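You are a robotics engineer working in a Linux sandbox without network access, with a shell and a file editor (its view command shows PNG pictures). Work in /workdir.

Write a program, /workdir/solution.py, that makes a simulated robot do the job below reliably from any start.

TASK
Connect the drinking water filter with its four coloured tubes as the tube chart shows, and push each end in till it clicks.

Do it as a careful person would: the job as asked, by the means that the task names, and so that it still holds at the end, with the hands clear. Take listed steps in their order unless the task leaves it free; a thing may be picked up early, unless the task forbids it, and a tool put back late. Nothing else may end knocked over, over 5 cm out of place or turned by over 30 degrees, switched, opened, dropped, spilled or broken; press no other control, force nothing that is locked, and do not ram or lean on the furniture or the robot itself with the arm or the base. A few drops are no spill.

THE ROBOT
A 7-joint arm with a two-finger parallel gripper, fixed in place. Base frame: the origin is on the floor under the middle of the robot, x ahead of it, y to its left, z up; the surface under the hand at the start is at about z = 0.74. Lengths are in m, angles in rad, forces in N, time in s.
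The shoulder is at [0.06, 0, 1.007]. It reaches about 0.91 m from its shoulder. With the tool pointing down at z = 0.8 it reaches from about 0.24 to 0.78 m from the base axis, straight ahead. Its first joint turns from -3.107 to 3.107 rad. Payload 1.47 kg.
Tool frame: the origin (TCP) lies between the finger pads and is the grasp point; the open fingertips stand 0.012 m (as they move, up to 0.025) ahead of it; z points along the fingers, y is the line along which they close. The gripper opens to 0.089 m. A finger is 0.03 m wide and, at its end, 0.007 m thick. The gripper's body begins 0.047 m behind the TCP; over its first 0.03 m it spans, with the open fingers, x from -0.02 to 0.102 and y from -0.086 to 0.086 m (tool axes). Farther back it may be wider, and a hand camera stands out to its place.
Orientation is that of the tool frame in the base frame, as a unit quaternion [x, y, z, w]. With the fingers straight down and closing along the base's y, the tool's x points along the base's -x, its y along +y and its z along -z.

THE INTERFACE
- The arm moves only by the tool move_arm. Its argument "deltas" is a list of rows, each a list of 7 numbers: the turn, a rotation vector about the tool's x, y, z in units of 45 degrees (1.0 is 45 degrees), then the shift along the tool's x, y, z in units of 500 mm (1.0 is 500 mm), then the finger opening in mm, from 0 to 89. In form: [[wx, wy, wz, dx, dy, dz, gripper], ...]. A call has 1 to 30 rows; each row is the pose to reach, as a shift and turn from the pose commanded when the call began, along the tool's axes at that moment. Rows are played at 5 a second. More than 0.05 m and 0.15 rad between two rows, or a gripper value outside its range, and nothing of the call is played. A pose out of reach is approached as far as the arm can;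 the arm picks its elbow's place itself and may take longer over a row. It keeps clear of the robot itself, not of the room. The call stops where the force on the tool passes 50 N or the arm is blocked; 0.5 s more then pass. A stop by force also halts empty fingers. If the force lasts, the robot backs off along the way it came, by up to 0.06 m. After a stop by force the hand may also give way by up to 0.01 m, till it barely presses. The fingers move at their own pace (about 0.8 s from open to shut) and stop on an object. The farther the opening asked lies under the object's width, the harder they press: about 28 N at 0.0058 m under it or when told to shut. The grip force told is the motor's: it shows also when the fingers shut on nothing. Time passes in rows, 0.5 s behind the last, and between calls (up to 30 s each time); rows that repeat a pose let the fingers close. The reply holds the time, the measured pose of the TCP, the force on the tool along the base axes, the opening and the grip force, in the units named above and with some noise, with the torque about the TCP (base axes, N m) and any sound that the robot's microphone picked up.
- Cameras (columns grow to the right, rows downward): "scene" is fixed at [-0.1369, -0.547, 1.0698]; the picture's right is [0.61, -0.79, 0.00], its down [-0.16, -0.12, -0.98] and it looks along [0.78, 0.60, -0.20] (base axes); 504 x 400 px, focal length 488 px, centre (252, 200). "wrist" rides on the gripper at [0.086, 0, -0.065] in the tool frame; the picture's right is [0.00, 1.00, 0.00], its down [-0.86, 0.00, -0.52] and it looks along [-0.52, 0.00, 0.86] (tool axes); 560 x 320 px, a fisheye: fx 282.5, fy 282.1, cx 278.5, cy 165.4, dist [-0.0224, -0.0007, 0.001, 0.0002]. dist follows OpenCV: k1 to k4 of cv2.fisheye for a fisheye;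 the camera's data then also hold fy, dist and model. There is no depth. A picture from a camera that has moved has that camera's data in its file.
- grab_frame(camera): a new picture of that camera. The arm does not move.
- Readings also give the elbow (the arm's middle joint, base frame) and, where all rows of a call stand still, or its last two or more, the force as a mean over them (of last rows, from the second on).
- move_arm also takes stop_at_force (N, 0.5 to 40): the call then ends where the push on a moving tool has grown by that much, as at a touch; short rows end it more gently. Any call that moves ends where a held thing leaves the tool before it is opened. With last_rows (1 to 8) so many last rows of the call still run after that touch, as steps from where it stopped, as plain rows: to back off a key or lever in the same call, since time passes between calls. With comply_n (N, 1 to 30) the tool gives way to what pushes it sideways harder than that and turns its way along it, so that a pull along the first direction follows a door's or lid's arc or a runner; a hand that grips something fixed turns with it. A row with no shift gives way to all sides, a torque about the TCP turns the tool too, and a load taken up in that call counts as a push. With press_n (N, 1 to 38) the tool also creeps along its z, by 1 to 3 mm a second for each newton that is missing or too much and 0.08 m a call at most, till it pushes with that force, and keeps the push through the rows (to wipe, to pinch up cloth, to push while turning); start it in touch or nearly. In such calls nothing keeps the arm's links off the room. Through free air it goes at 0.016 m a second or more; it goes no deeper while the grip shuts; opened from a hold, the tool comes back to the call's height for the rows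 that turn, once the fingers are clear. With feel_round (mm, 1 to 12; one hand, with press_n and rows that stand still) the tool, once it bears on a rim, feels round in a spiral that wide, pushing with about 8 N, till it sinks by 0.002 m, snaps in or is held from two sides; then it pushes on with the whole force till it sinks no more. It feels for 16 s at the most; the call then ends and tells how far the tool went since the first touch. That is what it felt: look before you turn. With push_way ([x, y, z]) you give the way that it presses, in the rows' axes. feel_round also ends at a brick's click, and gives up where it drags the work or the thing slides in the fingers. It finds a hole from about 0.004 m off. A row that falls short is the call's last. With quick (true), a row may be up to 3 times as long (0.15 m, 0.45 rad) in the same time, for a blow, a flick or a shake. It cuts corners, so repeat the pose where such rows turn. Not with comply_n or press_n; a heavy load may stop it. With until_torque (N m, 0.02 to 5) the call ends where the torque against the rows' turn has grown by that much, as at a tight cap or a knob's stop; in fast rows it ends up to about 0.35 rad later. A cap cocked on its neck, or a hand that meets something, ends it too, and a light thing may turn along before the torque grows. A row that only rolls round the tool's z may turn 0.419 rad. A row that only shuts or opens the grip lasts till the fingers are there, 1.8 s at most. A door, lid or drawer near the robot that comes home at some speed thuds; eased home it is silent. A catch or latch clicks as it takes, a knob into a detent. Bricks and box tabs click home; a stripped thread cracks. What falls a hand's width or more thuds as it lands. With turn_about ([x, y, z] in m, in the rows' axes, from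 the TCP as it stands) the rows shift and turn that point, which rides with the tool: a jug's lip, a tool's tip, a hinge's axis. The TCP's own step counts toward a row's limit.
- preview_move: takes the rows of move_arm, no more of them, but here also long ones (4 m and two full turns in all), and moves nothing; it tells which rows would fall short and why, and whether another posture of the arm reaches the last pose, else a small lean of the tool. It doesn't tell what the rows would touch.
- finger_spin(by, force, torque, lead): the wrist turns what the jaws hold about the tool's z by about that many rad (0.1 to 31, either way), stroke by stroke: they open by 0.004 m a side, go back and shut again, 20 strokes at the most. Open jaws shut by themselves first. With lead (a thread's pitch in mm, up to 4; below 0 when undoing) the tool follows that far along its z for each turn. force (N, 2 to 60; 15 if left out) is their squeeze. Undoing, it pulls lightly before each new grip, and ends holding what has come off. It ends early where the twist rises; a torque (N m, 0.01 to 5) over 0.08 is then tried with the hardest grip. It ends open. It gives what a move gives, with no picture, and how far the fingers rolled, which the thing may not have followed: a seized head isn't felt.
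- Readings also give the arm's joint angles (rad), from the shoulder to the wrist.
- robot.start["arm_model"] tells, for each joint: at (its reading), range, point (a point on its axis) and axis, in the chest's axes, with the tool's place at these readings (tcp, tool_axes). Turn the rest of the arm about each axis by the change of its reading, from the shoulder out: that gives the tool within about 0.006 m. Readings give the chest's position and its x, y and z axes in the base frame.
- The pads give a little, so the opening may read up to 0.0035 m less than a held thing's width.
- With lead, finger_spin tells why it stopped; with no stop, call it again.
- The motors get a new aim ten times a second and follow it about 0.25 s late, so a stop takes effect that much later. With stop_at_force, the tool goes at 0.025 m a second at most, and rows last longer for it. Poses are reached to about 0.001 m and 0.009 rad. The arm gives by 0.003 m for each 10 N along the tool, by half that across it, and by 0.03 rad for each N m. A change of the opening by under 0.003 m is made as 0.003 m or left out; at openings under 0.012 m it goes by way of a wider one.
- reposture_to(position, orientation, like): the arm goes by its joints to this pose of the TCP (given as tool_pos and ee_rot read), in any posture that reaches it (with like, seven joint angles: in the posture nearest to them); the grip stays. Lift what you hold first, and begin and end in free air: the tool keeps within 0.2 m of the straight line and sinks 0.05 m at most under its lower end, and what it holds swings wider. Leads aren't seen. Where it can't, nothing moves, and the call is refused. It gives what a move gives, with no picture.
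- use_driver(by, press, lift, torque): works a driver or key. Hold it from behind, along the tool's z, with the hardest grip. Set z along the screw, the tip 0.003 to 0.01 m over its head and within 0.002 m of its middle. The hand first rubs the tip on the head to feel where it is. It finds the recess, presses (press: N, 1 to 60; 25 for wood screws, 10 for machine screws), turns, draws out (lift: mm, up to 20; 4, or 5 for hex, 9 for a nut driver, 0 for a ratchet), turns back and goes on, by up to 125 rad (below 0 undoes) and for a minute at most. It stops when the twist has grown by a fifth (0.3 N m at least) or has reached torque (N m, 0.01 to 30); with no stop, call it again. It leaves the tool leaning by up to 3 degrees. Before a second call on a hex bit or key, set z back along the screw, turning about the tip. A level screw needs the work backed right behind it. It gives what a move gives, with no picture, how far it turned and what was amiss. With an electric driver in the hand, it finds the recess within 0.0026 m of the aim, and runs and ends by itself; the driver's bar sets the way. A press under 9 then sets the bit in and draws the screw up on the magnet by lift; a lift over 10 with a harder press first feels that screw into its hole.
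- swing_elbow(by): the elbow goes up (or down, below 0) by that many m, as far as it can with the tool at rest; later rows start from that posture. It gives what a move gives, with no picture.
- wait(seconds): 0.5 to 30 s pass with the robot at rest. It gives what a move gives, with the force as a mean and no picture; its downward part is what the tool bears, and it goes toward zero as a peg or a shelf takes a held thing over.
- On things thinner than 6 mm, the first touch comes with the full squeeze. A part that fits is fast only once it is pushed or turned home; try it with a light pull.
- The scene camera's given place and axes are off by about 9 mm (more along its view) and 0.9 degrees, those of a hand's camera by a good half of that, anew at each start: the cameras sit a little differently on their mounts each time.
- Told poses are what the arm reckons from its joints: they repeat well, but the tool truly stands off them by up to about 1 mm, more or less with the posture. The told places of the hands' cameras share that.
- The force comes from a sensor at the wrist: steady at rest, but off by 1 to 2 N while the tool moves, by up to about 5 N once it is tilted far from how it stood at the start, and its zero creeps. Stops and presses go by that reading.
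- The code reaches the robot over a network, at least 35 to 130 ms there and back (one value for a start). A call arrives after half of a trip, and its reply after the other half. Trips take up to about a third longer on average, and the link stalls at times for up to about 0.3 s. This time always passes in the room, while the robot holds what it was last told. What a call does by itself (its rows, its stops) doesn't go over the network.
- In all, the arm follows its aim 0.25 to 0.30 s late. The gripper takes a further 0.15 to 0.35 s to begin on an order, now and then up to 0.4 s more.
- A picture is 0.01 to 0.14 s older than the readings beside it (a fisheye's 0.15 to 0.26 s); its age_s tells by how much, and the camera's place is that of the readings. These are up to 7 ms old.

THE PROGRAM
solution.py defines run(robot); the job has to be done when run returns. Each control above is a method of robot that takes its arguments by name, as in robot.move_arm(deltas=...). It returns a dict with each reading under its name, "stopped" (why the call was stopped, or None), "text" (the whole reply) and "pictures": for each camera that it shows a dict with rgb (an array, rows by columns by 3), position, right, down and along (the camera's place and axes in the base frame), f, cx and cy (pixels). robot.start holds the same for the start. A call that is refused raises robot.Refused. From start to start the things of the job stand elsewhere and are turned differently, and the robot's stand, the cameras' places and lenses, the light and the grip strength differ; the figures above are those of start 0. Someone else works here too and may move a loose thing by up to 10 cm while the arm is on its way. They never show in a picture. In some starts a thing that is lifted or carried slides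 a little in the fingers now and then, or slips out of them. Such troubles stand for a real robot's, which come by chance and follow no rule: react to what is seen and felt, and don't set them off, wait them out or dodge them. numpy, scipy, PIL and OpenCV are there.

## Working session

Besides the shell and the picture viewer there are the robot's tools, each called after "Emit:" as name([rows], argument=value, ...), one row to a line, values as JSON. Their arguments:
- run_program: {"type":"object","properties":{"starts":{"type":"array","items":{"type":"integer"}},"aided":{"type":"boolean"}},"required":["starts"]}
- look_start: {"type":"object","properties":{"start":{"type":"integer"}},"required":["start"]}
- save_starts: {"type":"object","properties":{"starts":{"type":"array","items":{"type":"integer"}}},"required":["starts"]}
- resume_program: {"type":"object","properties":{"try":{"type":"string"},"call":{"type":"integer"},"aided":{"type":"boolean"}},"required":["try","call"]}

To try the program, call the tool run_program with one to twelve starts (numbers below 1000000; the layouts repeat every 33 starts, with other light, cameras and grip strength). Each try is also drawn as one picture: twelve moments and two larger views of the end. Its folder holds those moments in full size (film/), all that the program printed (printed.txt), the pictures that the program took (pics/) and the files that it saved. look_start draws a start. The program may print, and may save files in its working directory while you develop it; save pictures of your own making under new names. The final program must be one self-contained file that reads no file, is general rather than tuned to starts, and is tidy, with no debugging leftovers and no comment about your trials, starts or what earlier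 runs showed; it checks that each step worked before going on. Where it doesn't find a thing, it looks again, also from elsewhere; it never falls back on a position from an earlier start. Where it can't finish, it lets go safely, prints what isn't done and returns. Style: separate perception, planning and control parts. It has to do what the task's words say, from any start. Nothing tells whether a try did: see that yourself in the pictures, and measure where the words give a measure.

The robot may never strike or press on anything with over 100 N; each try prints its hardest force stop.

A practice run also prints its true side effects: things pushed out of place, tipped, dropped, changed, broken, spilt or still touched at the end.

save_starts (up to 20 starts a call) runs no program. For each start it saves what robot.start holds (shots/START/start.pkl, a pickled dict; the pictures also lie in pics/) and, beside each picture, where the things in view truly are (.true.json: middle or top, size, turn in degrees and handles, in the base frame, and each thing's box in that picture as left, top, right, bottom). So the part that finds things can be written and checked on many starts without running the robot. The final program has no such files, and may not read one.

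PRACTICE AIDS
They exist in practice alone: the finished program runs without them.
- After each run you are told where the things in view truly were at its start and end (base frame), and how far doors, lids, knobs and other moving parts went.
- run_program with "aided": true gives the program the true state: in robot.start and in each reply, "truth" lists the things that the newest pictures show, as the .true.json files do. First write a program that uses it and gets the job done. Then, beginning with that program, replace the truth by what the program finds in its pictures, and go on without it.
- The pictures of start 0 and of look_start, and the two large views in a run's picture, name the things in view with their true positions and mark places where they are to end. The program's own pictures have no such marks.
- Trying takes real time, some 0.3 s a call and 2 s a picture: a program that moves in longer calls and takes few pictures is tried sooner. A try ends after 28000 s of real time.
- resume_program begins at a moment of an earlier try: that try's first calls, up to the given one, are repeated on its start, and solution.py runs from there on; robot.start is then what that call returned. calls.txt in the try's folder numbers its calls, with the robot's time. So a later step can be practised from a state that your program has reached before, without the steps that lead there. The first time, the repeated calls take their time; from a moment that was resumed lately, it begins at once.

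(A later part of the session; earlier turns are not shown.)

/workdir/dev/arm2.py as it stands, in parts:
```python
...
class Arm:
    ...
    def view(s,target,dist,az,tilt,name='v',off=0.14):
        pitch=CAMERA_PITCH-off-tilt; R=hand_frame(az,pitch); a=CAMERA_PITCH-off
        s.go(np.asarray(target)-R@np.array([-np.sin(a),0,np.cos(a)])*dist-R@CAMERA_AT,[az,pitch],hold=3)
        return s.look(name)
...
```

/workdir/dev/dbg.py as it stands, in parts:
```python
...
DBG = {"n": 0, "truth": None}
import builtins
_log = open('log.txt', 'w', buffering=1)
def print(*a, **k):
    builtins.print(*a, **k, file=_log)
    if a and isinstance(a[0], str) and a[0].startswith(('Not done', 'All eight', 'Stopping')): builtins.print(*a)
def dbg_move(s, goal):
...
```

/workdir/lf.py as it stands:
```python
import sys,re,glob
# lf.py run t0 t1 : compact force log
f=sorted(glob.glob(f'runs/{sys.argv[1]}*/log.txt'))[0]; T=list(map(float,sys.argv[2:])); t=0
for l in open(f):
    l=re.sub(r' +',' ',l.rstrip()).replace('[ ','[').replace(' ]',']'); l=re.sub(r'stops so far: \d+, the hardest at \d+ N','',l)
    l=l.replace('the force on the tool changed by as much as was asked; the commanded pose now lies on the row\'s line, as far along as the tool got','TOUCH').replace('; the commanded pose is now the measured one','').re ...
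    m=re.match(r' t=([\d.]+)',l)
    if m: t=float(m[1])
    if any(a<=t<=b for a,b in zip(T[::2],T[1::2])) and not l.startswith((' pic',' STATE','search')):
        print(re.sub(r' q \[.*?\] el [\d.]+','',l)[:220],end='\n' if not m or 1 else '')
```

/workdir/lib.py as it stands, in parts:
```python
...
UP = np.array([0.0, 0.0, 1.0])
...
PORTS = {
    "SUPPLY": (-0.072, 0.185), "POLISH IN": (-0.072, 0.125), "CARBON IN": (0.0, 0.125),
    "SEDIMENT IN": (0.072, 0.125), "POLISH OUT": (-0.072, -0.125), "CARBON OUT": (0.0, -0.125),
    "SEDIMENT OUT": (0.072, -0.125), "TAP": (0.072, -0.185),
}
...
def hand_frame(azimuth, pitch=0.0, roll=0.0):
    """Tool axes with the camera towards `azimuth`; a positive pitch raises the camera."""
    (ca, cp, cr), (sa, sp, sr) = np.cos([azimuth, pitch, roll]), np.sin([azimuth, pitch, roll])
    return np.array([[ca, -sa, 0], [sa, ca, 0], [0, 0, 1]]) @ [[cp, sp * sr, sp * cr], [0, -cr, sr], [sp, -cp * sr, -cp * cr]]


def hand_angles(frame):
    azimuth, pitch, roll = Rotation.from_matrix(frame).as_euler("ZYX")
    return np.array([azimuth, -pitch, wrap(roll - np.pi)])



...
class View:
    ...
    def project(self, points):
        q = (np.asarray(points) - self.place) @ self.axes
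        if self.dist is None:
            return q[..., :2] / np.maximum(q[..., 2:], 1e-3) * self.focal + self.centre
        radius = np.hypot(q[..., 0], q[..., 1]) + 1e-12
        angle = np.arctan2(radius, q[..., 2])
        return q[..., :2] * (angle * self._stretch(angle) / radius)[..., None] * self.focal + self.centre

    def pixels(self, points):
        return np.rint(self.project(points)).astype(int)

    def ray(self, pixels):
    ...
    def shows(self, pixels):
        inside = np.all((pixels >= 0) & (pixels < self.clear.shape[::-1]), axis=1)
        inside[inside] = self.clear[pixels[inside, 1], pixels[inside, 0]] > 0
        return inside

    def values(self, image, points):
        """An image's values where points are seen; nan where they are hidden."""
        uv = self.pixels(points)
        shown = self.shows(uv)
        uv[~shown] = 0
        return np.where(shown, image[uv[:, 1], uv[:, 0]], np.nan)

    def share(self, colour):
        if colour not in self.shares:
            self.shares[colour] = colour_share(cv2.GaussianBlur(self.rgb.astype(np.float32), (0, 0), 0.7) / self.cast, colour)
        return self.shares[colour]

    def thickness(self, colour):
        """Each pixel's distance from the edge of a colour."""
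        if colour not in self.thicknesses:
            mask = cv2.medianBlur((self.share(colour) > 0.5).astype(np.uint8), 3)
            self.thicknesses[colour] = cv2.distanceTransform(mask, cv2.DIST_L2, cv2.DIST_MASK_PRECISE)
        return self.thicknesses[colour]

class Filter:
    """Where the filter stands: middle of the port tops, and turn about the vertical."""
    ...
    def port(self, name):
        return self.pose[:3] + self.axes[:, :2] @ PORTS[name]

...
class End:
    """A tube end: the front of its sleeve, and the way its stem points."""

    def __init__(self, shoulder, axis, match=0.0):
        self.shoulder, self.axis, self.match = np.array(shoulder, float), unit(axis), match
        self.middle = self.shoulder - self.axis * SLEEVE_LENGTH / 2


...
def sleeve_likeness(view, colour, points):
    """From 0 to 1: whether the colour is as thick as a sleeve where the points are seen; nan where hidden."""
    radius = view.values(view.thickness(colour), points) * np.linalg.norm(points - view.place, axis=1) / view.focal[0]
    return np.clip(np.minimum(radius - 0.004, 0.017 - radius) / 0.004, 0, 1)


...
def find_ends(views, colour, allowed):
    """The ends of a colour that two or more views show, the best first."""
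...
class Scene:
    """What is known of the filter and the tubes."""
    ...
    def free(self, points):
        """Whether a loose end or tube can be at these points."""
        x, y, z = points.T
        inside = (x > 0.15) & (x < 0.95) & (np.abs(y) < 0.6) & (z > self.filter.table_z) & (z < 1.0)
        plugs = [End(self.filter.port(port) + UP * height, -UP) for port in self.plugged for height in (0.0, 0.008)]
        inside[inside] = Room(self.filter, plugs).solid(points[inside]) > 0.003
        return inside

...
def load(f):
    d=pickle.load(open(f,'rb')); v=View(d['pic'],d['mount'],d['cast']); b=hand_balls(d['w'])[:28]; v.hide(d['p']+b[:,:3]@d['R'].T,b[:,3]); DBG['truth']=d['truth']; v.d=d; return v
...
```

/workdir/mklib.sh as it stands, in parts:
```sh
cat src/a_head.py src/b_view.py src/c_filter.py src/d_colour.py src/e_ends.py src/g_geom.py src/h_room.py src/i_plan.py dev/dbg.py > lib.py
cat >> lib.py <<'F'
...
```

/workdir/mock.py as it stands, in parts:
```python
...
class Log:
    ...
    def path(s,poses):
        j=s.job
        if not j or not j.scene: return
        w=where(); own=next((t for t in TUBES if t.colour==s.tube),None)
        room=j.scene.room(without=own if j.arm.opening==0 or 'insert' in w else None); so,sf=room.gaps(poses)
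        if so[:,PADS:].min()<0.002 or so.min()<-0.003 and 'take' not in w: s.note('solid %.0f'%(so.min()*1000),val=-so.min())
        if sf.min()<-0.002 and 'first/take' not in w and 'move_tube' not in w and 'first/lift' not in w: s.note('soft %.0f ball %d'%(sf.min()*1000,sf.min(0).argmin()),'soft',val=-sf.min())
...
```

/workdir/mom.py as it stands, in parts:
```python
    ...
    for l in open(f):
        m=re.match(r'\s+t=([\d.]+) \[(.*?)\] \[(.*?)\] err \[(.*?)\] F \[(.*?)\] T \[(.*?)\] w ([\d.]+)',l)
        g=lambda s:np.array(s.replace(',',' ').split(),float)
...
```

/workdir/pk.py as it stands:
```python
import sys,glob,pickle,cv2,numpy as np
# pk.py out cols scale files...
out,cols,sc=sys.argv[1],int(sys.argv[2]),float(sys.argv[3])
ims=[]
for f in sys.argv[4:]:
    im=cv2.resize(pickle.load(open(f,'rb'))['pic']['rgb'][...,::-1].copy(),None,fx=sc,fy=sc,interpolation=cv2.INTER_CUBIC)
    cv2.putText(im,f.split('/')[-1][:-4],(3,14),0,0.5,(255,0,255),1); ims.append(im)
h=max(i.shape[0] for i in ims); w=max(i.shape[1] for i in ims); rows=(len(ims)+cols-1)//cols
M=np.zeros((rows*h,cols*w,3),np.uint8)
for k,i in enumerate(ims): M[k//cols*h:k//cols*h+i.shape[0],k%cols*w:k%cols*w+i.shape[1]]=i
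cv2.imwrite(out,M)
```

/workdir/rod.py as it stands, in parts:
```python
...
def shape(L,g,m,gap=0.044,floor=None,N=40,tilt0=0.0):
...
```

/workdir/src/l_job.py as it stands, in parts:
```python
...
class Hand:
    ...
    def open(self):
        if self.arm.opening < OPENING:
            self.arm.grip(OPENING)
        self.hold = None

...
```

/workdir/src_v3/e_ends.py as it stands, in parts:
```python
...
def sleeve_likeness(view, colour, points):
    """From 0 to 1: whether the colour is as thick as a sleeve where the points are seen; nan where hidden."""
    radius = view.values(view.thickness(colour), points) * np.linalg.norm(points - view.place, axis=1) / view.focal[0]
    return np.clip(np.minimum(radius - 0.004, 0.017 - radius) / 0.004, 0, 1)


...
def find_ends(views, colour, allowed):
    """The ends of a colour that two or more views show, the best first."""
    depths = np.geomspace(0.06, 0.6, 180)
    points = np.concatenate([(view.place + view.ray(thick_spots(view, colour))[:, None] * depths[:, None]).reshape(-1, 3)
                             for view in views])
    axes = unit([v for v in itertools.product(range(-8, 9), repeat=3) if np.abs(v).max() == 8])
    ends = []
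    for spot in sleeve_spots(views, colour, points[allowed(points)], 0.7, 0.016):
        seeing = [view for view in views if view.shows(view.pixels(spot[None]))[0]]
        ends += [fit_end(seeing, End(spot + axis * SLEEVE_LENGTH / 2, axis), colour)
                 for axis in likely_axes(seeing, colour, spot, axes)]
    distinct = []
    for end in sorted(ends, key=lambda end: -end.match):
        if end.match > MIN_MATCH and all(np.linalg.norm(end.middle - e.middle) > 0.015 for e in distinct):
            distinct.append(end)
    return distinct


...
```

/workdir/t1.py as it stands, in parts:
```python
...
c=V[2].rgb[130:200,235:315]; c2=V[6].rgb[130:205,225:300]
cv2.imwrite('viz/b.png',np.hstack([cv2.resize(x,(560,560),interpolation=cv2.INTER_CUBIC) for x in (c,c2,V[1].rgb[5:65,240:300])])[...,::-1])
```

```bash
cd /workdir && cat > pu.py <<'E'
import sys,re,glob
f=glob.glob(f'runs/{sys.argv[1]}/log.txt')[0]; want=set(map(int,sys.argv[2:])); n=1; held=''
for l in open(f):
    l=re.sub(r' +',' ',l.rstrip()).replace('[ ','[').replace(' ]',']')
    if l.startswith(' END held'): held=l
    if n in want:
        if l.startswith(' aim'): print(held)
        if l.startswith((' push',' twist',' aim',' PLUGGED',' END plug')): print(l[:130])
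    if 'END plug' in l: n+=1
E
python3 pu.py 016_start1 1; python3 pu.py 016_start8 1;  python3 pu.py 016_start14 1
```

```text
 END held yellow m0.00 [0.5865 0.1242 0.9362] az+90 -105 tilt 23.3 err [0.5 -0.4 1.2] true yaw -105.0 tilt 24
 aim 3 [-0.1 0.2 0. 1.2] [-0.3 -0. 0.]
 push 12.3 [-0.2 0.4 1.5] [-0.06 0.06 -0.07] [165.1 -44.8 -0.1]
 push 11.9 [0.1 0.8 3.] [-0.07 -0.06 -0.05] [165.5 -44.8 0.3]
 push 11.5 [-0.1 0. 5.8] [-0.1 -0.06 -0.07] [165.4 -45. 0.4]
 push 11.2 [1. 0.5 7.2] [-0.11 -0.01 -0.09] [165.3 -45.2 0.4]
 push 10.2 [-0.2 0. 9.8] [-0.05 -0.06 -0.03] [166. -45.2 1.4]
 push 9.4 [4.3 0.6 6.5] [-0. 0.1 -0.02] [166. -45.4 1.4]
 push 6.5 [-1.9 -0.4 9.5] [-0.01 0.04 -0.01] [166.5 -44.7 1.9]
 push 6.4 [-0.5 -0.4 11.4] [-0.05 0.03 -0.06] [166.3 -44.5 1.7]
 push 6.3 [0. -0.1 12.5] [-0.03 -0.02 -0.04] [166.4 -44.6 1.8]
 push 5.9 [0.6 0.4 15.] [-0.06 -0.07 -0.04] [166.4 -44.3 1.9]
 push 5.6 [-0.9 0.3 18.] [-0.1 -0.05 -0.07] [166.6 -44.5 2.1]
 push 5.3 [0.1 0.1 20.8] [-0.05 -0.01 -0.06] [166.9 -45. 2.7]
 push 4.9 [1.1 0.5 22.4] [-0.07 0. -0.09] [167.1 -44.8 2.8]
 push 4.5 [-0.2 0.1 25.2] [-0.07 0.03 -0.09] [166.9 -44.9 2.7]
 push 1.9 [0.7 0.2 24.9] [-0.01 -0. -0.04] [167.3 -44.4 3.1]
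 twist 0.9 [0.3 2.2 24.] [-0.09 0. -0.06] 0
 twist -2.3 [4.2 0. 17.4] [0.03 0.05 -0.09] 1
 PLUGGED yellow CARBON IN 1 0.001
 END plug yellow m0.00 [0.5858 0.1236 0.8165] az+90 -90 tilt 0.0 err [-0.2 -0.4 -1.1] true yaw -113.0 tilt 2
 END held yellow m0.00 [0.6154 0.2156 0.9362] az+90 -98 tilt 31.2 err [0.2 0.3 0.8] true yaw -97.0 tilt 32
 aim 3 [-0.4 0.7 0. 0.2] [-0.4 0.5 0.]
 push 12.3 [0.1 0.3 1.2] [-0.01 0.01 -0.03] [172.5 -53.1 0.1]
 push 12.2 [1.1 0.9 3.2] [-0.04 0.02 -0.03] [172.6 -53.1 0.3]
 push 11.4 [0.1 -0.5 6.4] [-0.01 0. -0.01] [172.4 -53. 0.2]
 push 11.1 [-1.1 -0.2 8.8] [-0.01 -0.01 -0.01] [172.5 -53.1 0.1]
 push 10.7 [1.7 0.3 9.6] [-0. -0.02 0.02] [172.7 -53.3 0.6]
 push 6.3 [-0.1 0.4 9.5] [0. 0.01 0.01] [173. -52.6 0.6]
 push 6.4 [0.9 -0.2 11.4] [0.01 -0. 0.01] [172.8 -52.7 0.6]
 push 6.2 [1. 1. 13.8] [0.02 0. 0.02] [172.9 -52.6 0.7]
 push 5.9 [0.1 -0.3 16.4] [-0.01 0.02 -0.] [173. -52.8 0.9]
 push 5.6 [-1.7 -0.4 19.6] [-0. -0.01 0.01] [173.1 -52.2 1.1]
 push 5.4 [0.8 0. 21.1] [0.01 -0.02 0.02] [172.8 -52.7 0.8]
 push 5.0 [-0.1 -0.5 24.] [0. 0.02 0.01] [173.6 -52.4 1.3]
 push 4.6 [0. -0.2 26.2] [0.01 0.01 0.01] [173.4 -52.6 1.1]
 push 3.1 [1.6 0.7 25.5] [-0.01 0.01 0.03] [173.1 -52.2 0.7]
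 push -0.1 [0. 0.1 25.5] [-0. 0.02 -0.] [173.7 -51.7 1.6]
 twist -4.7 [4.1 3.8 18.7] [0.03 0.11 -0.04] 1
 PLUGGED yellow CARBON IN 1 0.0
 END plug yellow m0.00 [0.6157 0.2167 0.8159] az+90 -90 tilt 0.0 err [-0.3 0.7 -0.7] true yaw -90.0 tilt 1
 END held yellow m0.00 [0.5936 0.1201 0.9356] az+90 36 tilt 16.7 err [-0.3 0.4 0.7] true yaw 31.0 tilt 21
 aim 4 [1.2 -0.4 0. -0.2] [1. -0.3 0.]
 push 9.5 [0.9 -0.2 0.9] [0.08 0.02 -0.04] [-52.3 -40.9 -0.]
 push 9.5 [-1.1 -0.9 4.8] [0.05 -0.06 -0.06] [-52.4 -40.9 -0.2]
 push 9.5 [-0.7 -0.4 7.9] [0.02 -0.06 -0.04] [-52.2 -40.9 0.1]
 push 9.5 [0.6 0.8 11.9] [0.03 -0.05 -0.06] [-51.8 -41. 0.7]
 push 9.4 [0.4 -0.1 15.2] [0.04 -0.02 -0.04] [-51.8 -41. 0.7]
 push 9.5 [-0.7 -0.7 18.9] [0.03 -0.02 -0.04] [-51.7 -41.1 0.8]
 push 9.4 [-0.3 -0.1 21.8] [0.04 0. -0.02] [-51.4 -41.2 1.]
 push 9.4 [1.2 -0.4 24.3] [0.09 0.02 -0.03] [-51.6 -41.2 1.1]
 push 9.5 [0.2 0.5 29.3] [0.08 0.01 -0.04] [-51.2 -41.4 1.3]
 push 9.2 [0.3 -0.5 32.] [0.11 -0.01 -0.05] [-51.3 -41.7 1.]
 push 7.9 [1.7 -0.3 33.2] [0.15 0.08 -0.01] [-51.3 -41.6 1.3]
 push -2.4 [7.2 0.6 18.8] [0.04 -0.05 0.05] [-51.9 -41.5 1.]
 twist -2.7 [9.2 2.1 18.2] [0.02 -0.05 -0.05] 0
 twist -2.9 [7. -1. 17.2] [0.01 -0.1 -0.02] 0
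 twist -2.7 [8.9 -0.2 15.9] [0.05 -0.14 -0.12] 0
 push 29.1 [0.1 -0.1 0.7] [-0.02 0.03 0.02] [-52.6 -38.4 -0.1]
 push 28.8 [1.3 0.9 3.] [-0.08 0.12 0.05] [-52.7 -38.2 -0.3]
 push 28.4 [-0.2 -0.1 6.8] [-0.05 0.04 0.03] [-53. -38.2 -0.8]
 push 28.3 [-0.1 -0.6 10.2] [-0.03 0.05 0.02] [-53.1 -38.1 -1.1]
 push 28.1 [0. -0.7 13.1] [0. 0.07 0.01] [-52.9 -38.1 -0.9]
 push 27.3 [0.6 0.4 15.] [-0.1 0.08 0.02] [-53.3 -38. -1.6]
 PLUGGED yellow CARBON IN 1 0.001
 END plug yellow m0.00 [0.5939 0.1195 0.8167] az+90 -90 tilt 0.0 err [0.9 -0.5 -0.9] true yaw 7.0 tilt 1
```

```bash
cd /workdir && cat > t18.py <<'E'
from lib import *
import glob,re
for f in sorted(glob.glob('runs/01[56]*/log.txt')):
    D=[];last=None
    for l in open(f):
        m=re.match(r'\s+t=([\d.]+) \[(.*?)\] \[(.*?)\] err \[(.*?)\] F \[(.*?)\] T \[(.*?)\]',l)
        g=lambda s:np.array(s.replace(',',' ').split(),float)
        if m: last=(float(m[1]),hand_frame(*np.radians(g(m[3]))),g(m[5]),g(m[6]))
        elif l.startswith('   pic') and 'held' not in l and last[0]<600: D.append(last)
    t=np.array([d[0] for d in D]);R=np.array([d[1] for d in D]);F=np.array([d[2] for d in D]);T=np.array([d[3] for d in D])
    out=[]
    for name,A in (('none',np.zeros((len(R),3,1))),('Rb+c',np.concatenate([R,np.tile(np.eye(3),(len(R),1,1))],2)),('tilt',np.einsum('ij,nk->nijk',np.eye(3),R[:,2,:2]).reshape(len(R),3,6)),('Rtilt',np.einsum('nij,nk->nijk',R,R[:,2,:]+[0,0,1]).reshape(len(R),3,9)),('tiltz',np.einsum('ij,nk->nijk',np.eye(3),R[:,:,2]+[0,0,1]).reshape(len(R),3,9))):
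        x=np.linalg.lstsq(A.reshape(-1,A.shape[2]),F.ravel(),rcond=1e-2)[0]; r=F-A@x
        out.append('%s %.2f/%.1f'%(name,np.sqrt((r**2).mean()),np.abs(r).max()))
    print(f[5:-8],len(D),*out,sep=' | ')
    if 'start3' in f:
        for d in D: print(d[0],np.degrees(hand_angles(d[1])).round(),d[2],(d[2]@d[1]).round(1))
E
sh mklib.sh; python3 t18.py
```

```text
(no output)
```

```bash
cd /workdir && rm -f log.txt && python3 - <<'E'
s=open('dev/dbg.py').read()
s=s.replace("_log = open('log.txt', 'w', buffering=1)","_log = None if sys.argv[0].endswith('.py') and os.path.exists('mklib.sh') or sys.argv[0] in ('-', '-c') and os.path.exists('mklib.sh') else open('log.txt', 'w', buffering=1)").replace("import builtins","import builtins, os")
s=s.replace("    if a and isinstance","    if _log and a and isinstance")
open('dev/dbg.py','w').write(s)
E
sh mklib.sh; python3 t18.py
```

```text
015_start1 | 49 | none 0.98/3.0 | Rb+c 0.91/2.7 | tilt 0.85/3.3 | Rtilt 0.77/3.0 | tiltz 0.29/0.9
015_start10 | 51 | none 3.30/23.5 | Rb+c 3.15/21.7 | tilt 3.30/23.5 | Rtilt 3.29/23.4 | tiltz 3.29/23.3
015_start12 | 54 | none 0.34/1.1 | Rb+c 0.26/1.0 | tilt 0.31/1.1 | Rtilt 0.26/0.9 | tiltz 0.24/0.9
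016_start1 | 17 | none 1.00/2.3 | Rb+c 0.86/2.2 | tilt 0.67/1.8 | Rtilt 0.62/1.7 | tiltz 0.19/0.5
016_start10 | 20 | none 0.21/0.5 | Rb+c 0.18/0.4 | tilt 0.18/0.5 | Rtilt 0.17/0.5 | tiltz 0.16/0.4
016_start12 | 27 | none 0.57/3.3 | Rb+c 0.55/3.2 | tilt 0.56/3.3 | Rtilt 0.55/3.3 | tiltz 0.55/3.3
016_start14 | 23 | none 0.33/0.7 | Rb+c 0.30/0.7 | tilt 0.27/0.7 | Rtilt 0.25/0.8 | tiltz 0.20/0.5
016_start3 | 14 | none 0.99/3.1 | Rb+c 0.85/3.0 | tilt 0.82/2.3 | Rtilt 0.60/2.0 | tiltz 0.15/0.4
2.8 [-140.    9.    0.] [0.4 0.2 0.9] [-0.3 -0.1 -1. ]
6.0 [-140.  -12.    0.] [-0.9 -0.6 -1.1] [1.3 0.1 0.9]
10.3 [-60.  18.   0.] [-0.7  0.3  0.3] [-0.5  0.5 -0.5]
13.3 [ 0. 18.  0.] [-1.2 -0.4 -1.4] [-1.6  0.4  1. ]
16.2 [60. 18.  0.] [-0.7 -1.1 -1.6] [-1.7 -0.1  1.1]
20.6 [140. -12.   0.] [-0.5  0.1 -0.4] [ 0.5 -0.2  0.3]
23.6 [135. -12.   0.] [-0.5  0.2 -0.1] [ 0.5 -0.2 -0. ]
26.1 [135.  33.   0.] [ 0.8 -0.6  0.7] [-0.4  0.1 -1.1]
31.5 [-173.   37.    0.] [1.8 0.9 3.1] [ 0.4  0.7 -3.6]
61.7 [140.   8.   0.] [-0.1 -0.4  0.2] [-0.2 -0.4 -0.2]
66.2 [135. -12.   0.] [-0.8  0.1  0. ] [ 0.6 -0.5 -0.1]
68.7 [135.  33.   0.] [ 0.9 -0.7  0.8] [-0.5  0.1 -1.3]
73.9 [-177.   37.    0.] [1.6 0.6 2.7] [ 0.3  0.5 -3.1]
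104.6 [140.   8.   0.] [ 0.1 -0.3  0.6] [-0.2 -0.2 -0.6]
016_start8 | 52 | none 0.35/1.6 | Rb+c 0.33/1.6 | tilt 0.34/1.5 | Rtilt 0.32/1.5 | tiltz 0.21/2.0
```

```bash
cd /workdir && ls runs/016_start8/*.pkl | sed -n '13,26p' | xargs python3 pk.py viz/a.png 4 0.8; python3 lf.py 016_start8 84 135 | cut -c1-150
```

```text
 t=84.2 [0.5933 0.2159 0.8351] [182 -51 1] err [0. 0. 0.] F [-0.4, -0.7, -0.8] T [0.06, -0.12, 0.07] w 0.0307
 t=89.0 [0.5146 0.2152 0.8971] [182 -51 1] err [-0.5 -0. -0.3] F [-0.1, -0.7, -1.0] T [0.06, -0.11, 0.08] w 0.0307
 plug yellow 0.85 0.0
 PLUGGED yellow CARBON IN 1 0.0
 END plug yellow m0.00 [0.6157 0.2167 0.8159] az+90 -90 tilt 0.0 err [-0.3 0.7 -0.7] true yaw -90.0 tilt 1
 t=91.3 [0.475 0.1963 1.0898] [182 0 0] err [-0.8 -0.4 -0.2] F [0.1, -0.1, -0.2] T [0.0, 0.01, 0.0] w 0.0307
 reposture
 t=92.2 [0.4597 0.2271 1.09] [195 0 0] err [-0.3 -0. 0.] F [0.2, 0.0, 0.4] T [0.0, 0.03, 0.0] w 0.0307
 t=94.6 [0.4893 0.2438 0.9236] [195 -39 0] err [0.2 0.2 0.1] F [-0.2, -0.3, -0.5] T [0.05, -0.06, 0.02] w 0.0307
 t=99.1 [0.567 0.3584 0.8956] [135 -39 0] err [-0.2 0.5 0.2] F [-0.4, -0.7, -0.8] T [0.05, -0.07, 0.07] w 0.0307
 t=106.1 [0.5984 0.1745 1.0898] [-28 -14 0] err [0.1 0.4 -0.2] F [0.2, 0.1, 0.8] T [-0.04, -0.01, 0.01] w 0.0307
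 t=109.5 [0.6808 0.1324 0.9234] [-75 -39 0] err [-0.7 -0.1 -0.1] F [-0.1, 0.2, 0.7] T [-0.13, -0.05, 0.02] w 0.0307
 t=113.9 [0.5294 0.1734 0.9238] [-135 -39 0] err [-0.4 0.2 0.3] F [0.0, 0.0, -0.1] T [-0.01, -0.01, 0.01] w 0.0307
 END found yellow m0.63 [0.6686 0.2467 0.7833] az+90 25 tilt 58.7 err [3.6 -16.1 12.1] true yaw -90.0 tilt 23
 second SEDIMENT OUT 5.7 4.2 lean 32 [-65. 27. -0.] round -116 to -150
 t=119.9 [0.6572 0.2708 0.8492] [-65 27 0] err [-0.4 0.4 0.6] F [0.0, 0.1, 1.6] T [-0.04, 0.0, 0.0] w 0.0307
 END take yellow m0.45 [0.6673 0.2509 0.7776] az+90 28 tilt 44.6 err [0.5 62.2 18.4] true yaw 10.0 tilt 73
The yellow tube: the end is not where it was.
 t=123.6 [0.6444 0.2991 0.9106] [-65 27 0] err [-0. 0.1 -0.5] F [-0.3, -0.4, -0.6] T [0.05, -0.03, 0.02] w 0.0307
 t=127.4 [0.5908 0.0223 1.0681] [-141 8 0] err [-0.2 -0.3 -0.1] F [-0.1, 0.1, 0.2] T [0.0, -0.01, 0.0] w 0.0307
 follow [(array([0.61 , 0.091, 0.816, -0.044]), 4), (array([0.61 , 0.091, 0.816, -0.044]), 4)]
 t=131.7 [0.585 0.1199 0.9336] [-120 -39 0] err [-0.6 0.5 -0.3] F [0.0, 0.1, 0.1] T [-0.06, -0.01, 0.0] w 0.0307
 t=134.9 [0.6834 0.1838 0.9894] [-75 -12 0] err [-0.1 0.4 -0.2] F [0.0, 0.1, 0.5] T [-0.04, -0.01, 0.0] w 0.0307
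```

View /workdir/viz/a.png

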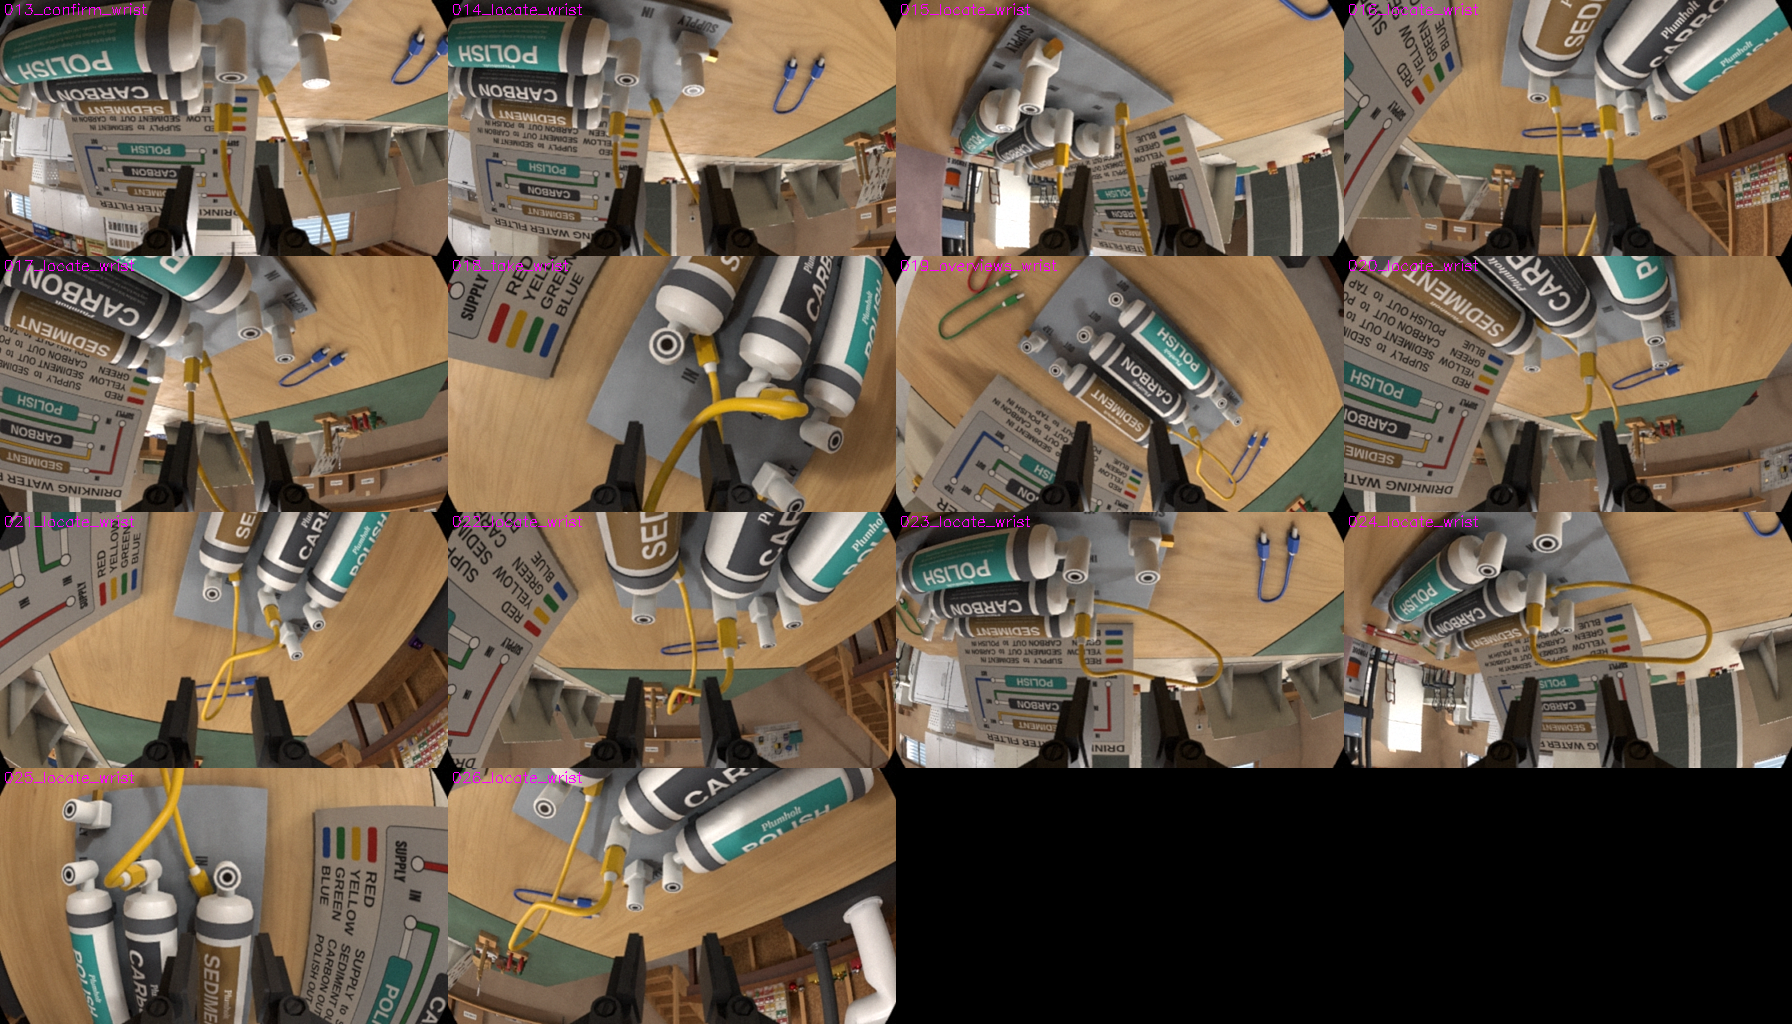

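```bash
cd /workdir && cat mklib.sh; cat > t19.py <<'E'
from lib import *
import glob
run,col=sys.argv[1:3]; ns=list(map(int,sys.argv[3:]))
fs=[glob.glob(f'runs/{run}/{n:03d}_*')[0] for n in ns]
V=[load(f) for f in fs]; D=pickle.load(open(fs[0],'rb'))
T=[t for t in D['truth'] if t['name']==col+' tube end']; print([(t['centre'],t['tilt']) for t in T])
st=[pickle.load(open(f,'rb')) for f in sorted(glob.glob(f'runs/{run}/state*.pk'))][-1]
sc=Scene(Filter(st['pose'])); sc.plugged=st['plugged']
for t in T:
    c=np.array(t['centre'])[None]+UP*0.007
    print(c,sc.free(c),[(v.pixels(c)[0],round(float(np.linalg.norm(v.place-c)),2),v.values(v.thickness(col),c),sleeve_likeness(v,col,c)) for v in V])
import lib; lib.MIN_MATCH=0.3
for e in find_ends(V,col,sc.free): print(e.shoulder,e.axis,e.match)
ims=[]
for v in V:
    u=v.pixels(np.array(min(T,key=lambda t:t['centre'][2])['centre'])[None])[0]; s=np.s_[max(u[1]-50,0):max(u[1]-50,0)+100,max(u[0]-50,0):max(u[0]-50,0)+100]
    ims+=[v.rgb[s][...,::-1],np.repeat((v.share(col)[s]*255).astype(np.uint8)[...,None],3,2)]
cv2.imwrite('viz/b.png',cv2.resize(np.hstack(ims),None,fx=3,fy=3,interpolation=cv2.INTER_NEAREST))
E
python3 t19.py 016_start8 yellow 14 15
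```

```text
cat src/a_head.py src/b_view.py src/c_filter.py src/d_colour.py src/e_ends.py src/g_geom.py src/h_room.py src/i_plan.py dev/dbg.py > lib.py
cat >> lib.py <<'F'
def load(f):
    d=pickle.load(open(f,'rb')); v=View(d['pic'],d['mount'],d['cast']); b=hand_balls(d['w'])[:28]; v.hide(d['p']+b[:,:3]@d['R'].T,b[:,3]); DBG['truth']=d['truth']; v.d=d; return v
def near(p,d): return lambda q:(np.linalg.norm(q-p,axis=1)<d)&(q[:,2]>0.742)
def overlay(views,ends,col,out='viz/a.png',half=40,k=4):
    rows=[]
    for e in ends:
        row=[]
        for v in views:
            c=v.project(e.middle).astype(int); uv=(np.mgrid[0:2*half*k,0:2*half*k].transpose(2,1,0)+0.5)/k-0.5-half+c
            im=cv2.remap(v.rgb[...,::-1].copy(),*uv.astype(np.float32).transpose(2,0,1),cv2.INTER_CUBIC); im=(255*(im/255.)**0.7).astype(np.uint8)
            sh=cv2.remap(v.share(col),*uv.astype(np.float32).transpose(2,0,1),cv2.INTER_LINEAR)
            m=draw_end(e,v.place,v.ray(uv.reshape(-1,2)),1e-5)[0].reshape(uv.shape[:2])
            for mm,cc in((sh,(255,0,255)),(m,(255,255,0))): cv2.drawContours(im,cv2.findContours((mm>0.5).astype(np.uint8),cv2.RETR_LIST,cv2.CHAIN_APPROX_NONE)[0],-1,cc,1)
            row.append(im)
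        rows.append(np.hstack(row))
    cv2.imwrite(out,np.vstack(rows))
F
[([0.663, 0.267, 0.774], 23), ([0.616, 0.216, 0.822], 1)]
[[0.663 0.267 0.781]] [ True] [(array([258, 136]), 0.32, array([4.], dtype=float32), array([0.1197])), (array([282, 144]), 0.27, array([4.], dtype=float32), array([0.]))]
[[0.616 0.216 0.829]] [False] [(array([211, 157]), 0.25, array([9.], dtype=float32), array([0.9865])), (array([206, 194]), 0.26, array([8.], dtype=float32), array([0.8491]))]
```

View /workdir/viz/b.png

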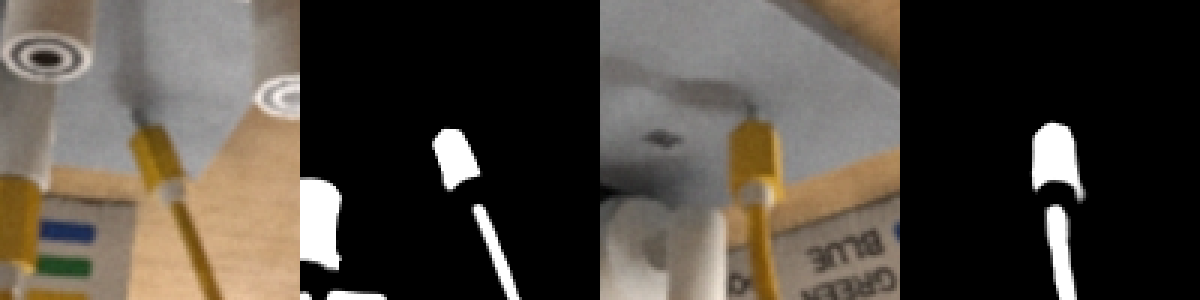

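```bash
cd /workdir && cat > reg.py <<'E'
from lib import *
import lib, glob, time
from multiprocessing import Pool
def pairs(pats):
    out=[]
    for r in sorted(sum((glob.glob('runs/'+p+'*') for p in pats),[])):
        fs=sorted(glob.glob(r+'/*_locate_wrist.pkl')); i=0
        while i+1<len(fs):
            a,b=(int(f.split('/')[-1][:3]) for f in fs[i:i+2])
            if b==a+1: out.append(fs[i:i+2]); i+=2
            else: i+=1
    return out
def one(fs):
    V=[load(f) for f in fs]; T=[v.d['truth'] or [] for v in V]
    f=[t for t in T[1]+T[0] if 'filter' in t['name']]
    if not f: return []
    sc=Scene(Filter([*f[0]['centre'][:2],0.8163,np.radians(f[0]['yaw']+90)]))
    E=[t for t in T[0]+T[1] if t['name'].endswith('tube end')]
    for p in PORTS:
        if any(np.linalg.norm(sc.filter.port(p)+UP*0.008-t['centre'])<0.008 for t in E): sc.plugged.add(p)
    # the place both views look at
    d=[v.ray(np.array([278.5,165.4-40])) for v in V]; A=sum(np.eye(3)-np.outer(x,x) for x in d); tgt=np.linalg.solve(A,sum((np.eye(3)-np.outer(x,x))@v.place for x,v in zip(d,V)))
    res=[]
    for col in ('red','yellow','green','blue'):
        ends=[[np.array(t['centre']) for t in tt if t['name']==col+' tube end'] for tt in T]
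        free=[t for t in T[1] if t['name']==col+' tube end' and not any(np.linalg.norm(sc.filter.port(p)+UP*0.008-t['centre'])<0.008 for p in PORTS)]
        both=[t for t in free if any(np.linalg.norm(c-t['centre'])<0.003 for c in ends[0]) and np.linalg.norm(t['centre']-tgt)<0.1 and all(v.shows(v.pixels(np.array([t['centre']])))[0] for v in V)]
        if not both: continue
        found=find_ends(V,col,sc.free); used=set()
        for t in both:
            k=min(range(len(found)),key=lambda k:np.linalg.norm(found[k].shoulder-0.0054*found[k].axis-t['centre']),default=None)
            e=None if k is None else found[k]; err=9 if e is None else np.linalg.norm(e.shoulder-0.0054*e.axis-t['centre'])
            if err<0.012: used.add(k)
            res.append((fs[0][5:-17],col,'hang' if t['tilt']<70 else 'lie',err,0 if e is None else e.match,0 if e is None else abs(np.degrees(np.arccos(-e.axis[2]))-t['tilt'])))
        for k,e in enumerate(found):
            if k not in used and not any(np.linalg.norm(e.shoulder-0.0054*e.axis-t['centre'])<0.012 for t in free): res.append((fs[0][5:-17],col,'FALSE',k,e.match,0))
    return res
if __name__=='__main__':
    t=time.time()
    with Pool(2) as p: R=sum(p.map(one,pairs(sys.argv[1:])),[])
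    for kind in('lie','hang'):
        Q=[r for r in R if r[2]==kind]; ok=[r for r in Q if r[3]<0.012]
        print(kind,len(ok),'of',len(Q),'err med %.1f p90 %.1f'%tuple(np.percentile([r[3]*1000 for r in ok],[50,90])),'tilt p90 %.0f'%np.percentile([r[5] for r in ok],90))
        print('  miss',[(r[0],r[1][0]) for r in Q if r[3]>=0.012]); print('  poor',[(r[0],r[1][0],'%.0f m%.2f t%.0f'%(r[3]*1000,r[4],r[5])) for r in ok if r[3]>0.004 or r[5]>12])
    print('false',[(r[0],r[1][0],r[3],round(r[4],2)) for r in R if r[2]=='FALSE'],'%.0fs'%(time.time()-t))
E
OMP_NUM_THREADS=1 python3 reg.py 012 014 015 016
```

```text
lie 86 of 94 err med 1.1 p90 1.9 tilt p90 3
  miss [('016_start8/020', 'y'), ('016_start8/022', 'y'), ('016_start8/024', 'y'), ('016_start8/030', 'y'), ('016_start8/035', 'y'), ('016_start8/038', 'y'), ('016_start8/046', 'y'), ('016_start8/051', 'y')]
  poor []
hang 29 of 47 err med 1.4 p90 2.2 tilt p90 3
  miss [('015_start1/047', 'y'), ('015_start10/018', 'y'), ('015_start10/020', 'y'), ('015_start10/061', 'r'), ('015_start10/065', 'r'), ('015_start10/088', 'r'), ('015_start10/092', 'r'), ('015_start10/095', 'r'), ('015_start10/100', 'r'), ('015_start10/104', 'r'), ('015_start10/151', 'r'), ('015_start12/040', 'g'), ('015_start12/169', 'b'), ('016_start12/016', 'y'), ('016_start12/018', 'y'), ('016_start14/018', 'y'), ('016_start8/014', 'y'), ('016_start8/016', 'y')]
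  poor [('015_start10/138', 'b', '10 m0.69 t15'), ('015_start12/016', 'y', '7 m0.64 t10')]
false [('015_start1/026', 'g', 1, 0.73), ('015_start1/026', 'g', 2, 0.56), ('015_start10/065', 'r', 0, 0.63), ('015_start12/036', 'g', 1, 0.77), ('016_start14/007', 'y', 2, 0.72), ('016_start8/016', 'y', 0, 0.63)] 30s
```

```bash
cd /workdir && python3 - <<'E'
p='src/e_ends.py'; s=open(p).read()
s=s.replace('''    radius = view.values(view.thickness(colour), points) * np.linalg.norm(points - view.place, axis=1) / view.focal[0]
    return np.clip(np.minimum(radius - 0.004, 0.017 - radius) / 0.004, 0, 1)''','''    radius = (view.values(view.thickness(colour), points) + 0.5) * np.linalg.norm(points - view.place, axis=1) / view.focal[0]
    return np.clip(np.minimum(radius - 0.004, 0.017 - radius) / 0.003, 0, 1)''')
s=s.replace("points[allowed(points)], 0.7, 0.016)","points[allowed(points)], 0.4, 0.016)")
s=s.replace("depths = np.geomspace(0.06, 0.6, 180)","depths = np.geomspace(0.08, 0.55, 260)")
open(p,'w').write(s)
E
sh mklib.sh; OMP_NUM_THREADS=1 python3 reg.py 012 014 015 016
cat > pp.py <<'E'
from lib import *
import glob
# pp.py run/nnn:c ... : crops round the lowest/free end of that colour in a pair
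rows=[]
for a in sys.argv[1:]:
    r,c=a.split(':'); run,n=r.split('/'); col={x[0]:x for x in('red','yellow','green','blue')}[c]
    V=[load(glob.glob(f'runs/{run}/{int(n)+k:03d}_*')[0]) for k in (0,1)]
    T=[t for t in V[1].d['truth'] if t['name']==col+' tube end']; t=max(T,key=lambda t:t['tilt']); row=[]
    for v in V:
        u=v.project(np.array(t['centre'])); im=cv2.getRectSubPix(v.rgb[...,::-1].copy(),(90,90),tuple(map(float,u))); sh=cv2.getRectSubPix(v.share(col),(90,90),tuple(map(float,u)))
        im=cv2.resize(im,None,fx=2,fy=2); cv2.drawContours(im,cv2.findContours((cv2.resize(sh,None,fx=2,fy=2)>0.5).astype(np.uint8),cv2.RETR_LIST,cv2.CHAIN_APPROX_NONE)[0],-1,(255,0,255),1); cv2.circle(im,(90,90),2,(255,255,0)); row.append(im)
    im=np.hstack(row); cv2.putText(im,a,(2,12),0,0.45,(255,255,255)); rows.append(im)
while len(rows)%4: rows.append(rows[0]*0)
cv2.imwrite('viz/b.png',np.vstack([np.hstack(rows[i:i+4]) for i in range(0,len(rows),4)]))
E
```

```text
lie 88 of 94 err med 1.1 p90 1.9 tilt p90 3
  miss [('016_start8/020', 'y'), ('016_start8/022', 'y'), ('016_start8/024', 'y'), ('016_start8/030', 'y'), ('016_start8/035', 'y'), ('016_start8/046', 'y')]
  poor [('015_start12/075', 'b', '4 m0.93 t0')]
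hang 37 of 47 err med 1.4 p90 3.1 tilt p90 5
  miss [('015_start1/047', 'y'), ('015_start10/020', 'y'), ('015_start10/065', 'r'), ('015_start10/092', 'r'), ('015_start10/100', 'r'), ('015_start10/104', 'r'), ('015_start10/151', 'r'), ('016_start12/016', 'y'), ('016_start12/018', 'y'), ('016_start14/018', 'y')]
  poor [('015_start10/061', 'r', '10 m0.83 t15'), ('015_start10/138', 'b', '5 m0.71 t7'), ('015_start12/016', 'y', '8 m0.65 t9'), ('015_start12/169', 'b', '3 m0.89 t26')]
false [('012_start4/012', 'y', 1, 0.81), ('012_start4/012', 'y', 2, 0.62), ('012_start4/020', 'g', 2, 0.63), ('012_start4/020', 'g', 3, 0.63), ('012_start4/039', 'r', 2, 0.59), ('012_start4/053', 'r', 2, 0.59), ('012_start4/063', 'r', 1, 0.6), ('012_start4/063', 'r', 2, 0.59), ('012_start4/063', 'r', 3, 0.57), ('012_start4/074', 'b', 2, 0.85), ('015_start1/019', 'g', 2, 0.57), ('015_start1/026', 'g', 1, 0.73), ('015_start1/026', 'g', 2, 0.57), ('015_start1/047', 'r', 1, 0.59), ('015_start1/047', 'r', 2, 0.58), ('015_start1/047', 'r', 3, 0.57), ('015_start1/047', 'y', 0, 0.64), ('015_start1/047', 'y', 1, 0.64), ('015_start1/047', 'y', 2, 0.64), ('015_start1/047', 'y', 3, 0.6), ('015_start1/069', 'b', 1, 0.79), ('015_start1/069', 'b', 2, 0.71), ('015_start1/069', 'b', 3, 0.59), ('015_start10/007', 'y', 2, 0.59), ('015_start10/007', 'y', 3, 0.57), ('015_start10/018', 'y', 1, 0.6), ('015_start10/020', 'y', 0, 0.55), ('015_start10/022', 'y', 1, 0.58), ('015_start10/022', 'y', 2, 0.55), ('015_start10/028', 'g', 2, 0.58), ('015_start10/035', 'g', 0, 0.91), ('015_start10/038', 'g', 1, 0.64), ('015_start10/046', 'r', 2, 0.64), ('015_start10/046', 'r', 3, 0.63), ('015_start10/046', 'r', 4, 0.57), ('015_start10/061', 'r', 0, 0.83), ('015_start10/061', 'r', 2, 0.77), ('015_start10/061', 'r', 3, 0.58), ('015_start10/065',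 'r', 0, 0.63), ('015_start10/068', 'b', 2, 0.81), ('015_start10/068', 'b', 3, 0.81), ('015_start10/068', 'b', 4, 0.81), ('015_start10/095', 'r', 1, 0.57), ('015_start10/095', 'r', 2, 0.57), ('015_start10/104', 'r', 0, 0.59), ('015_start10/104', 'r', 1, 0.57), ('015_start10/138', 'b', 1, 0.71), ('015_start10/138', 'b', 2, 0.59), ('015_start10/138', 'b', 3, 0.57), ('015_start10/168', 'b', 1, 0.66), ('015_start10/168', 'b', 2, 0.59), ('015_start12/016', 'y', 1, 0.56), ('015_start12/016', 'y', 2, 0.55), ('015_start12/016', 'y', 3, 0.55), ('015_start12/020', 'y', 1, 0.84), ('015_start12/020', 'y', 2, 0.58), ('015_start12/029', 'g', 2, 0.55), ('015_start12/036', 'g', 1, 0.77), ('015_start12/036', 'g', 2, 0.62), ('015_start12/051', 'r', 2, 0.77), ('015_start12/051', 'r', 3, 0.77), ('015_start12/051', 'r', 4, 0.77), ('015_start12/062', 'r', 1, 0.76), ('015_start12/062', 'r', 2, 0.75), ('015_start12/068', 'b', 1, 0.78), ('015_start12/068', 'b', 2, 0.76), ('015_start12/116', 'b', 1, 0.57), ('015_start12/133', 'b', 1, 0.74), ('015_start12/133', 'b', 3, 0.58), ('015_start12/138', 'b', 1, 0.76), ('015_start12/138', 'b', 2, 0.73), ('015_start12/143', 'b', 1, 0.77), ('015_start12/143', 'b', 2, 0.75), ('015_start12/143', 'b', 3, 0.73), ('015_start12/143', 'b', 5, 0.58), ('015_start12/161', 'b', 2, 0.61), ('015_start12/161', 'b', 3, 0.6), ('015_start12/161', 'b', 4, 0.59), ('015_start12/161', 'b', 5, 0.56), ('015_start12/165', 'b', 2, 0.66), ('015_start12/165', 'b', 3, 0.59), ('015_start12/169', 'b', 2, 0.58), ('016_start1/014', 'y', 1, 0.71), ('016_start10/007', 'y', 2, 0.58), ('016_start10/007', 'y', 3, 0.55), ('016_start12/007', 'y', 2, 0.56), ('016_start12/007', 'y', 3, 0.56), ('016_start12/016', 'y', 0, 0.56), ('016_start12/016', 'y', 1, 0.56), ('016_start12/016', 'y', 2, 0.55), ('016_start14/007',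 'y', 2, 0.72), ('016_start14/007', 'y', 3, 0.57), ('016_start14/011', 'y', 2, 0.56), ('016_start14/011', 'y', 3, 0.55), ('016_start8/007', 'b', 2, 0.76), ('016_start8/007', 'b', 3, 0.56), ('016_start8/014', 'y', 0, 0.75), ('016_start8/014', 'y', 2, 0.68), ('016_start8/016', 'y', 1, 0.62), ('016_start8/020', 'y', 0, 0.59), ('016_start8/020', 'y', 1, 0.58), ('016_start8/020', 'y', 2, 0.56), ('016_start8/020', 'y', 3, 0.56), ('016_start8/030', 'y', 0, 0.7), ('016_start8/030', 'y', 1, 0.6), ('016_start8/030', 'y', 2, 0.59), ('016_start8/030', 'y', 3, 0.57), ('016_start8/035', 'y', 0, 0.63), ('016_start8/035', 'y', 1, 0.58), ('016_start8/035', 'y', 2, 0.57), ('016_start8/038', 'y', 1, 0.59), ('016_start8/038', 'y', 2, 0.57), ('016_start8/038', 'y', 3, 0.57), ('016_start8/038', 'y', 4, 0.56), ('016_start8/044', 'b', 0, 0.89), ('016_start8/046', 'y', 0, 0.66), ('016_start8/046', 'y', 1, 0.65), ('016_start8/046', 'y', 2, 0.62), ('016_start8/046', 'y', 3, 0.6), ('016_start8/051', 'y', 1, 0.57), ('016_start8/051', 'y', 2, 0.55), ('016_start8/051', 'y', 3, 0.55)] 62s
```

```bash
cd /workdir && python3 pp.py 015_start1/047:y 015_start10/020:y 015_start10/065:r 015_start10/092:r 015_start10/100:r 015_start10/104:r 015_start10/151:r 016_start12/016:y 016_start12/018:y 016_start14/018:y 015_start10/061:r 015_start10/138:b 015_start12/016:y 015_start12/169:b 016_start8/014:y 015_start10/035:g
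```

```text
(no output)
```

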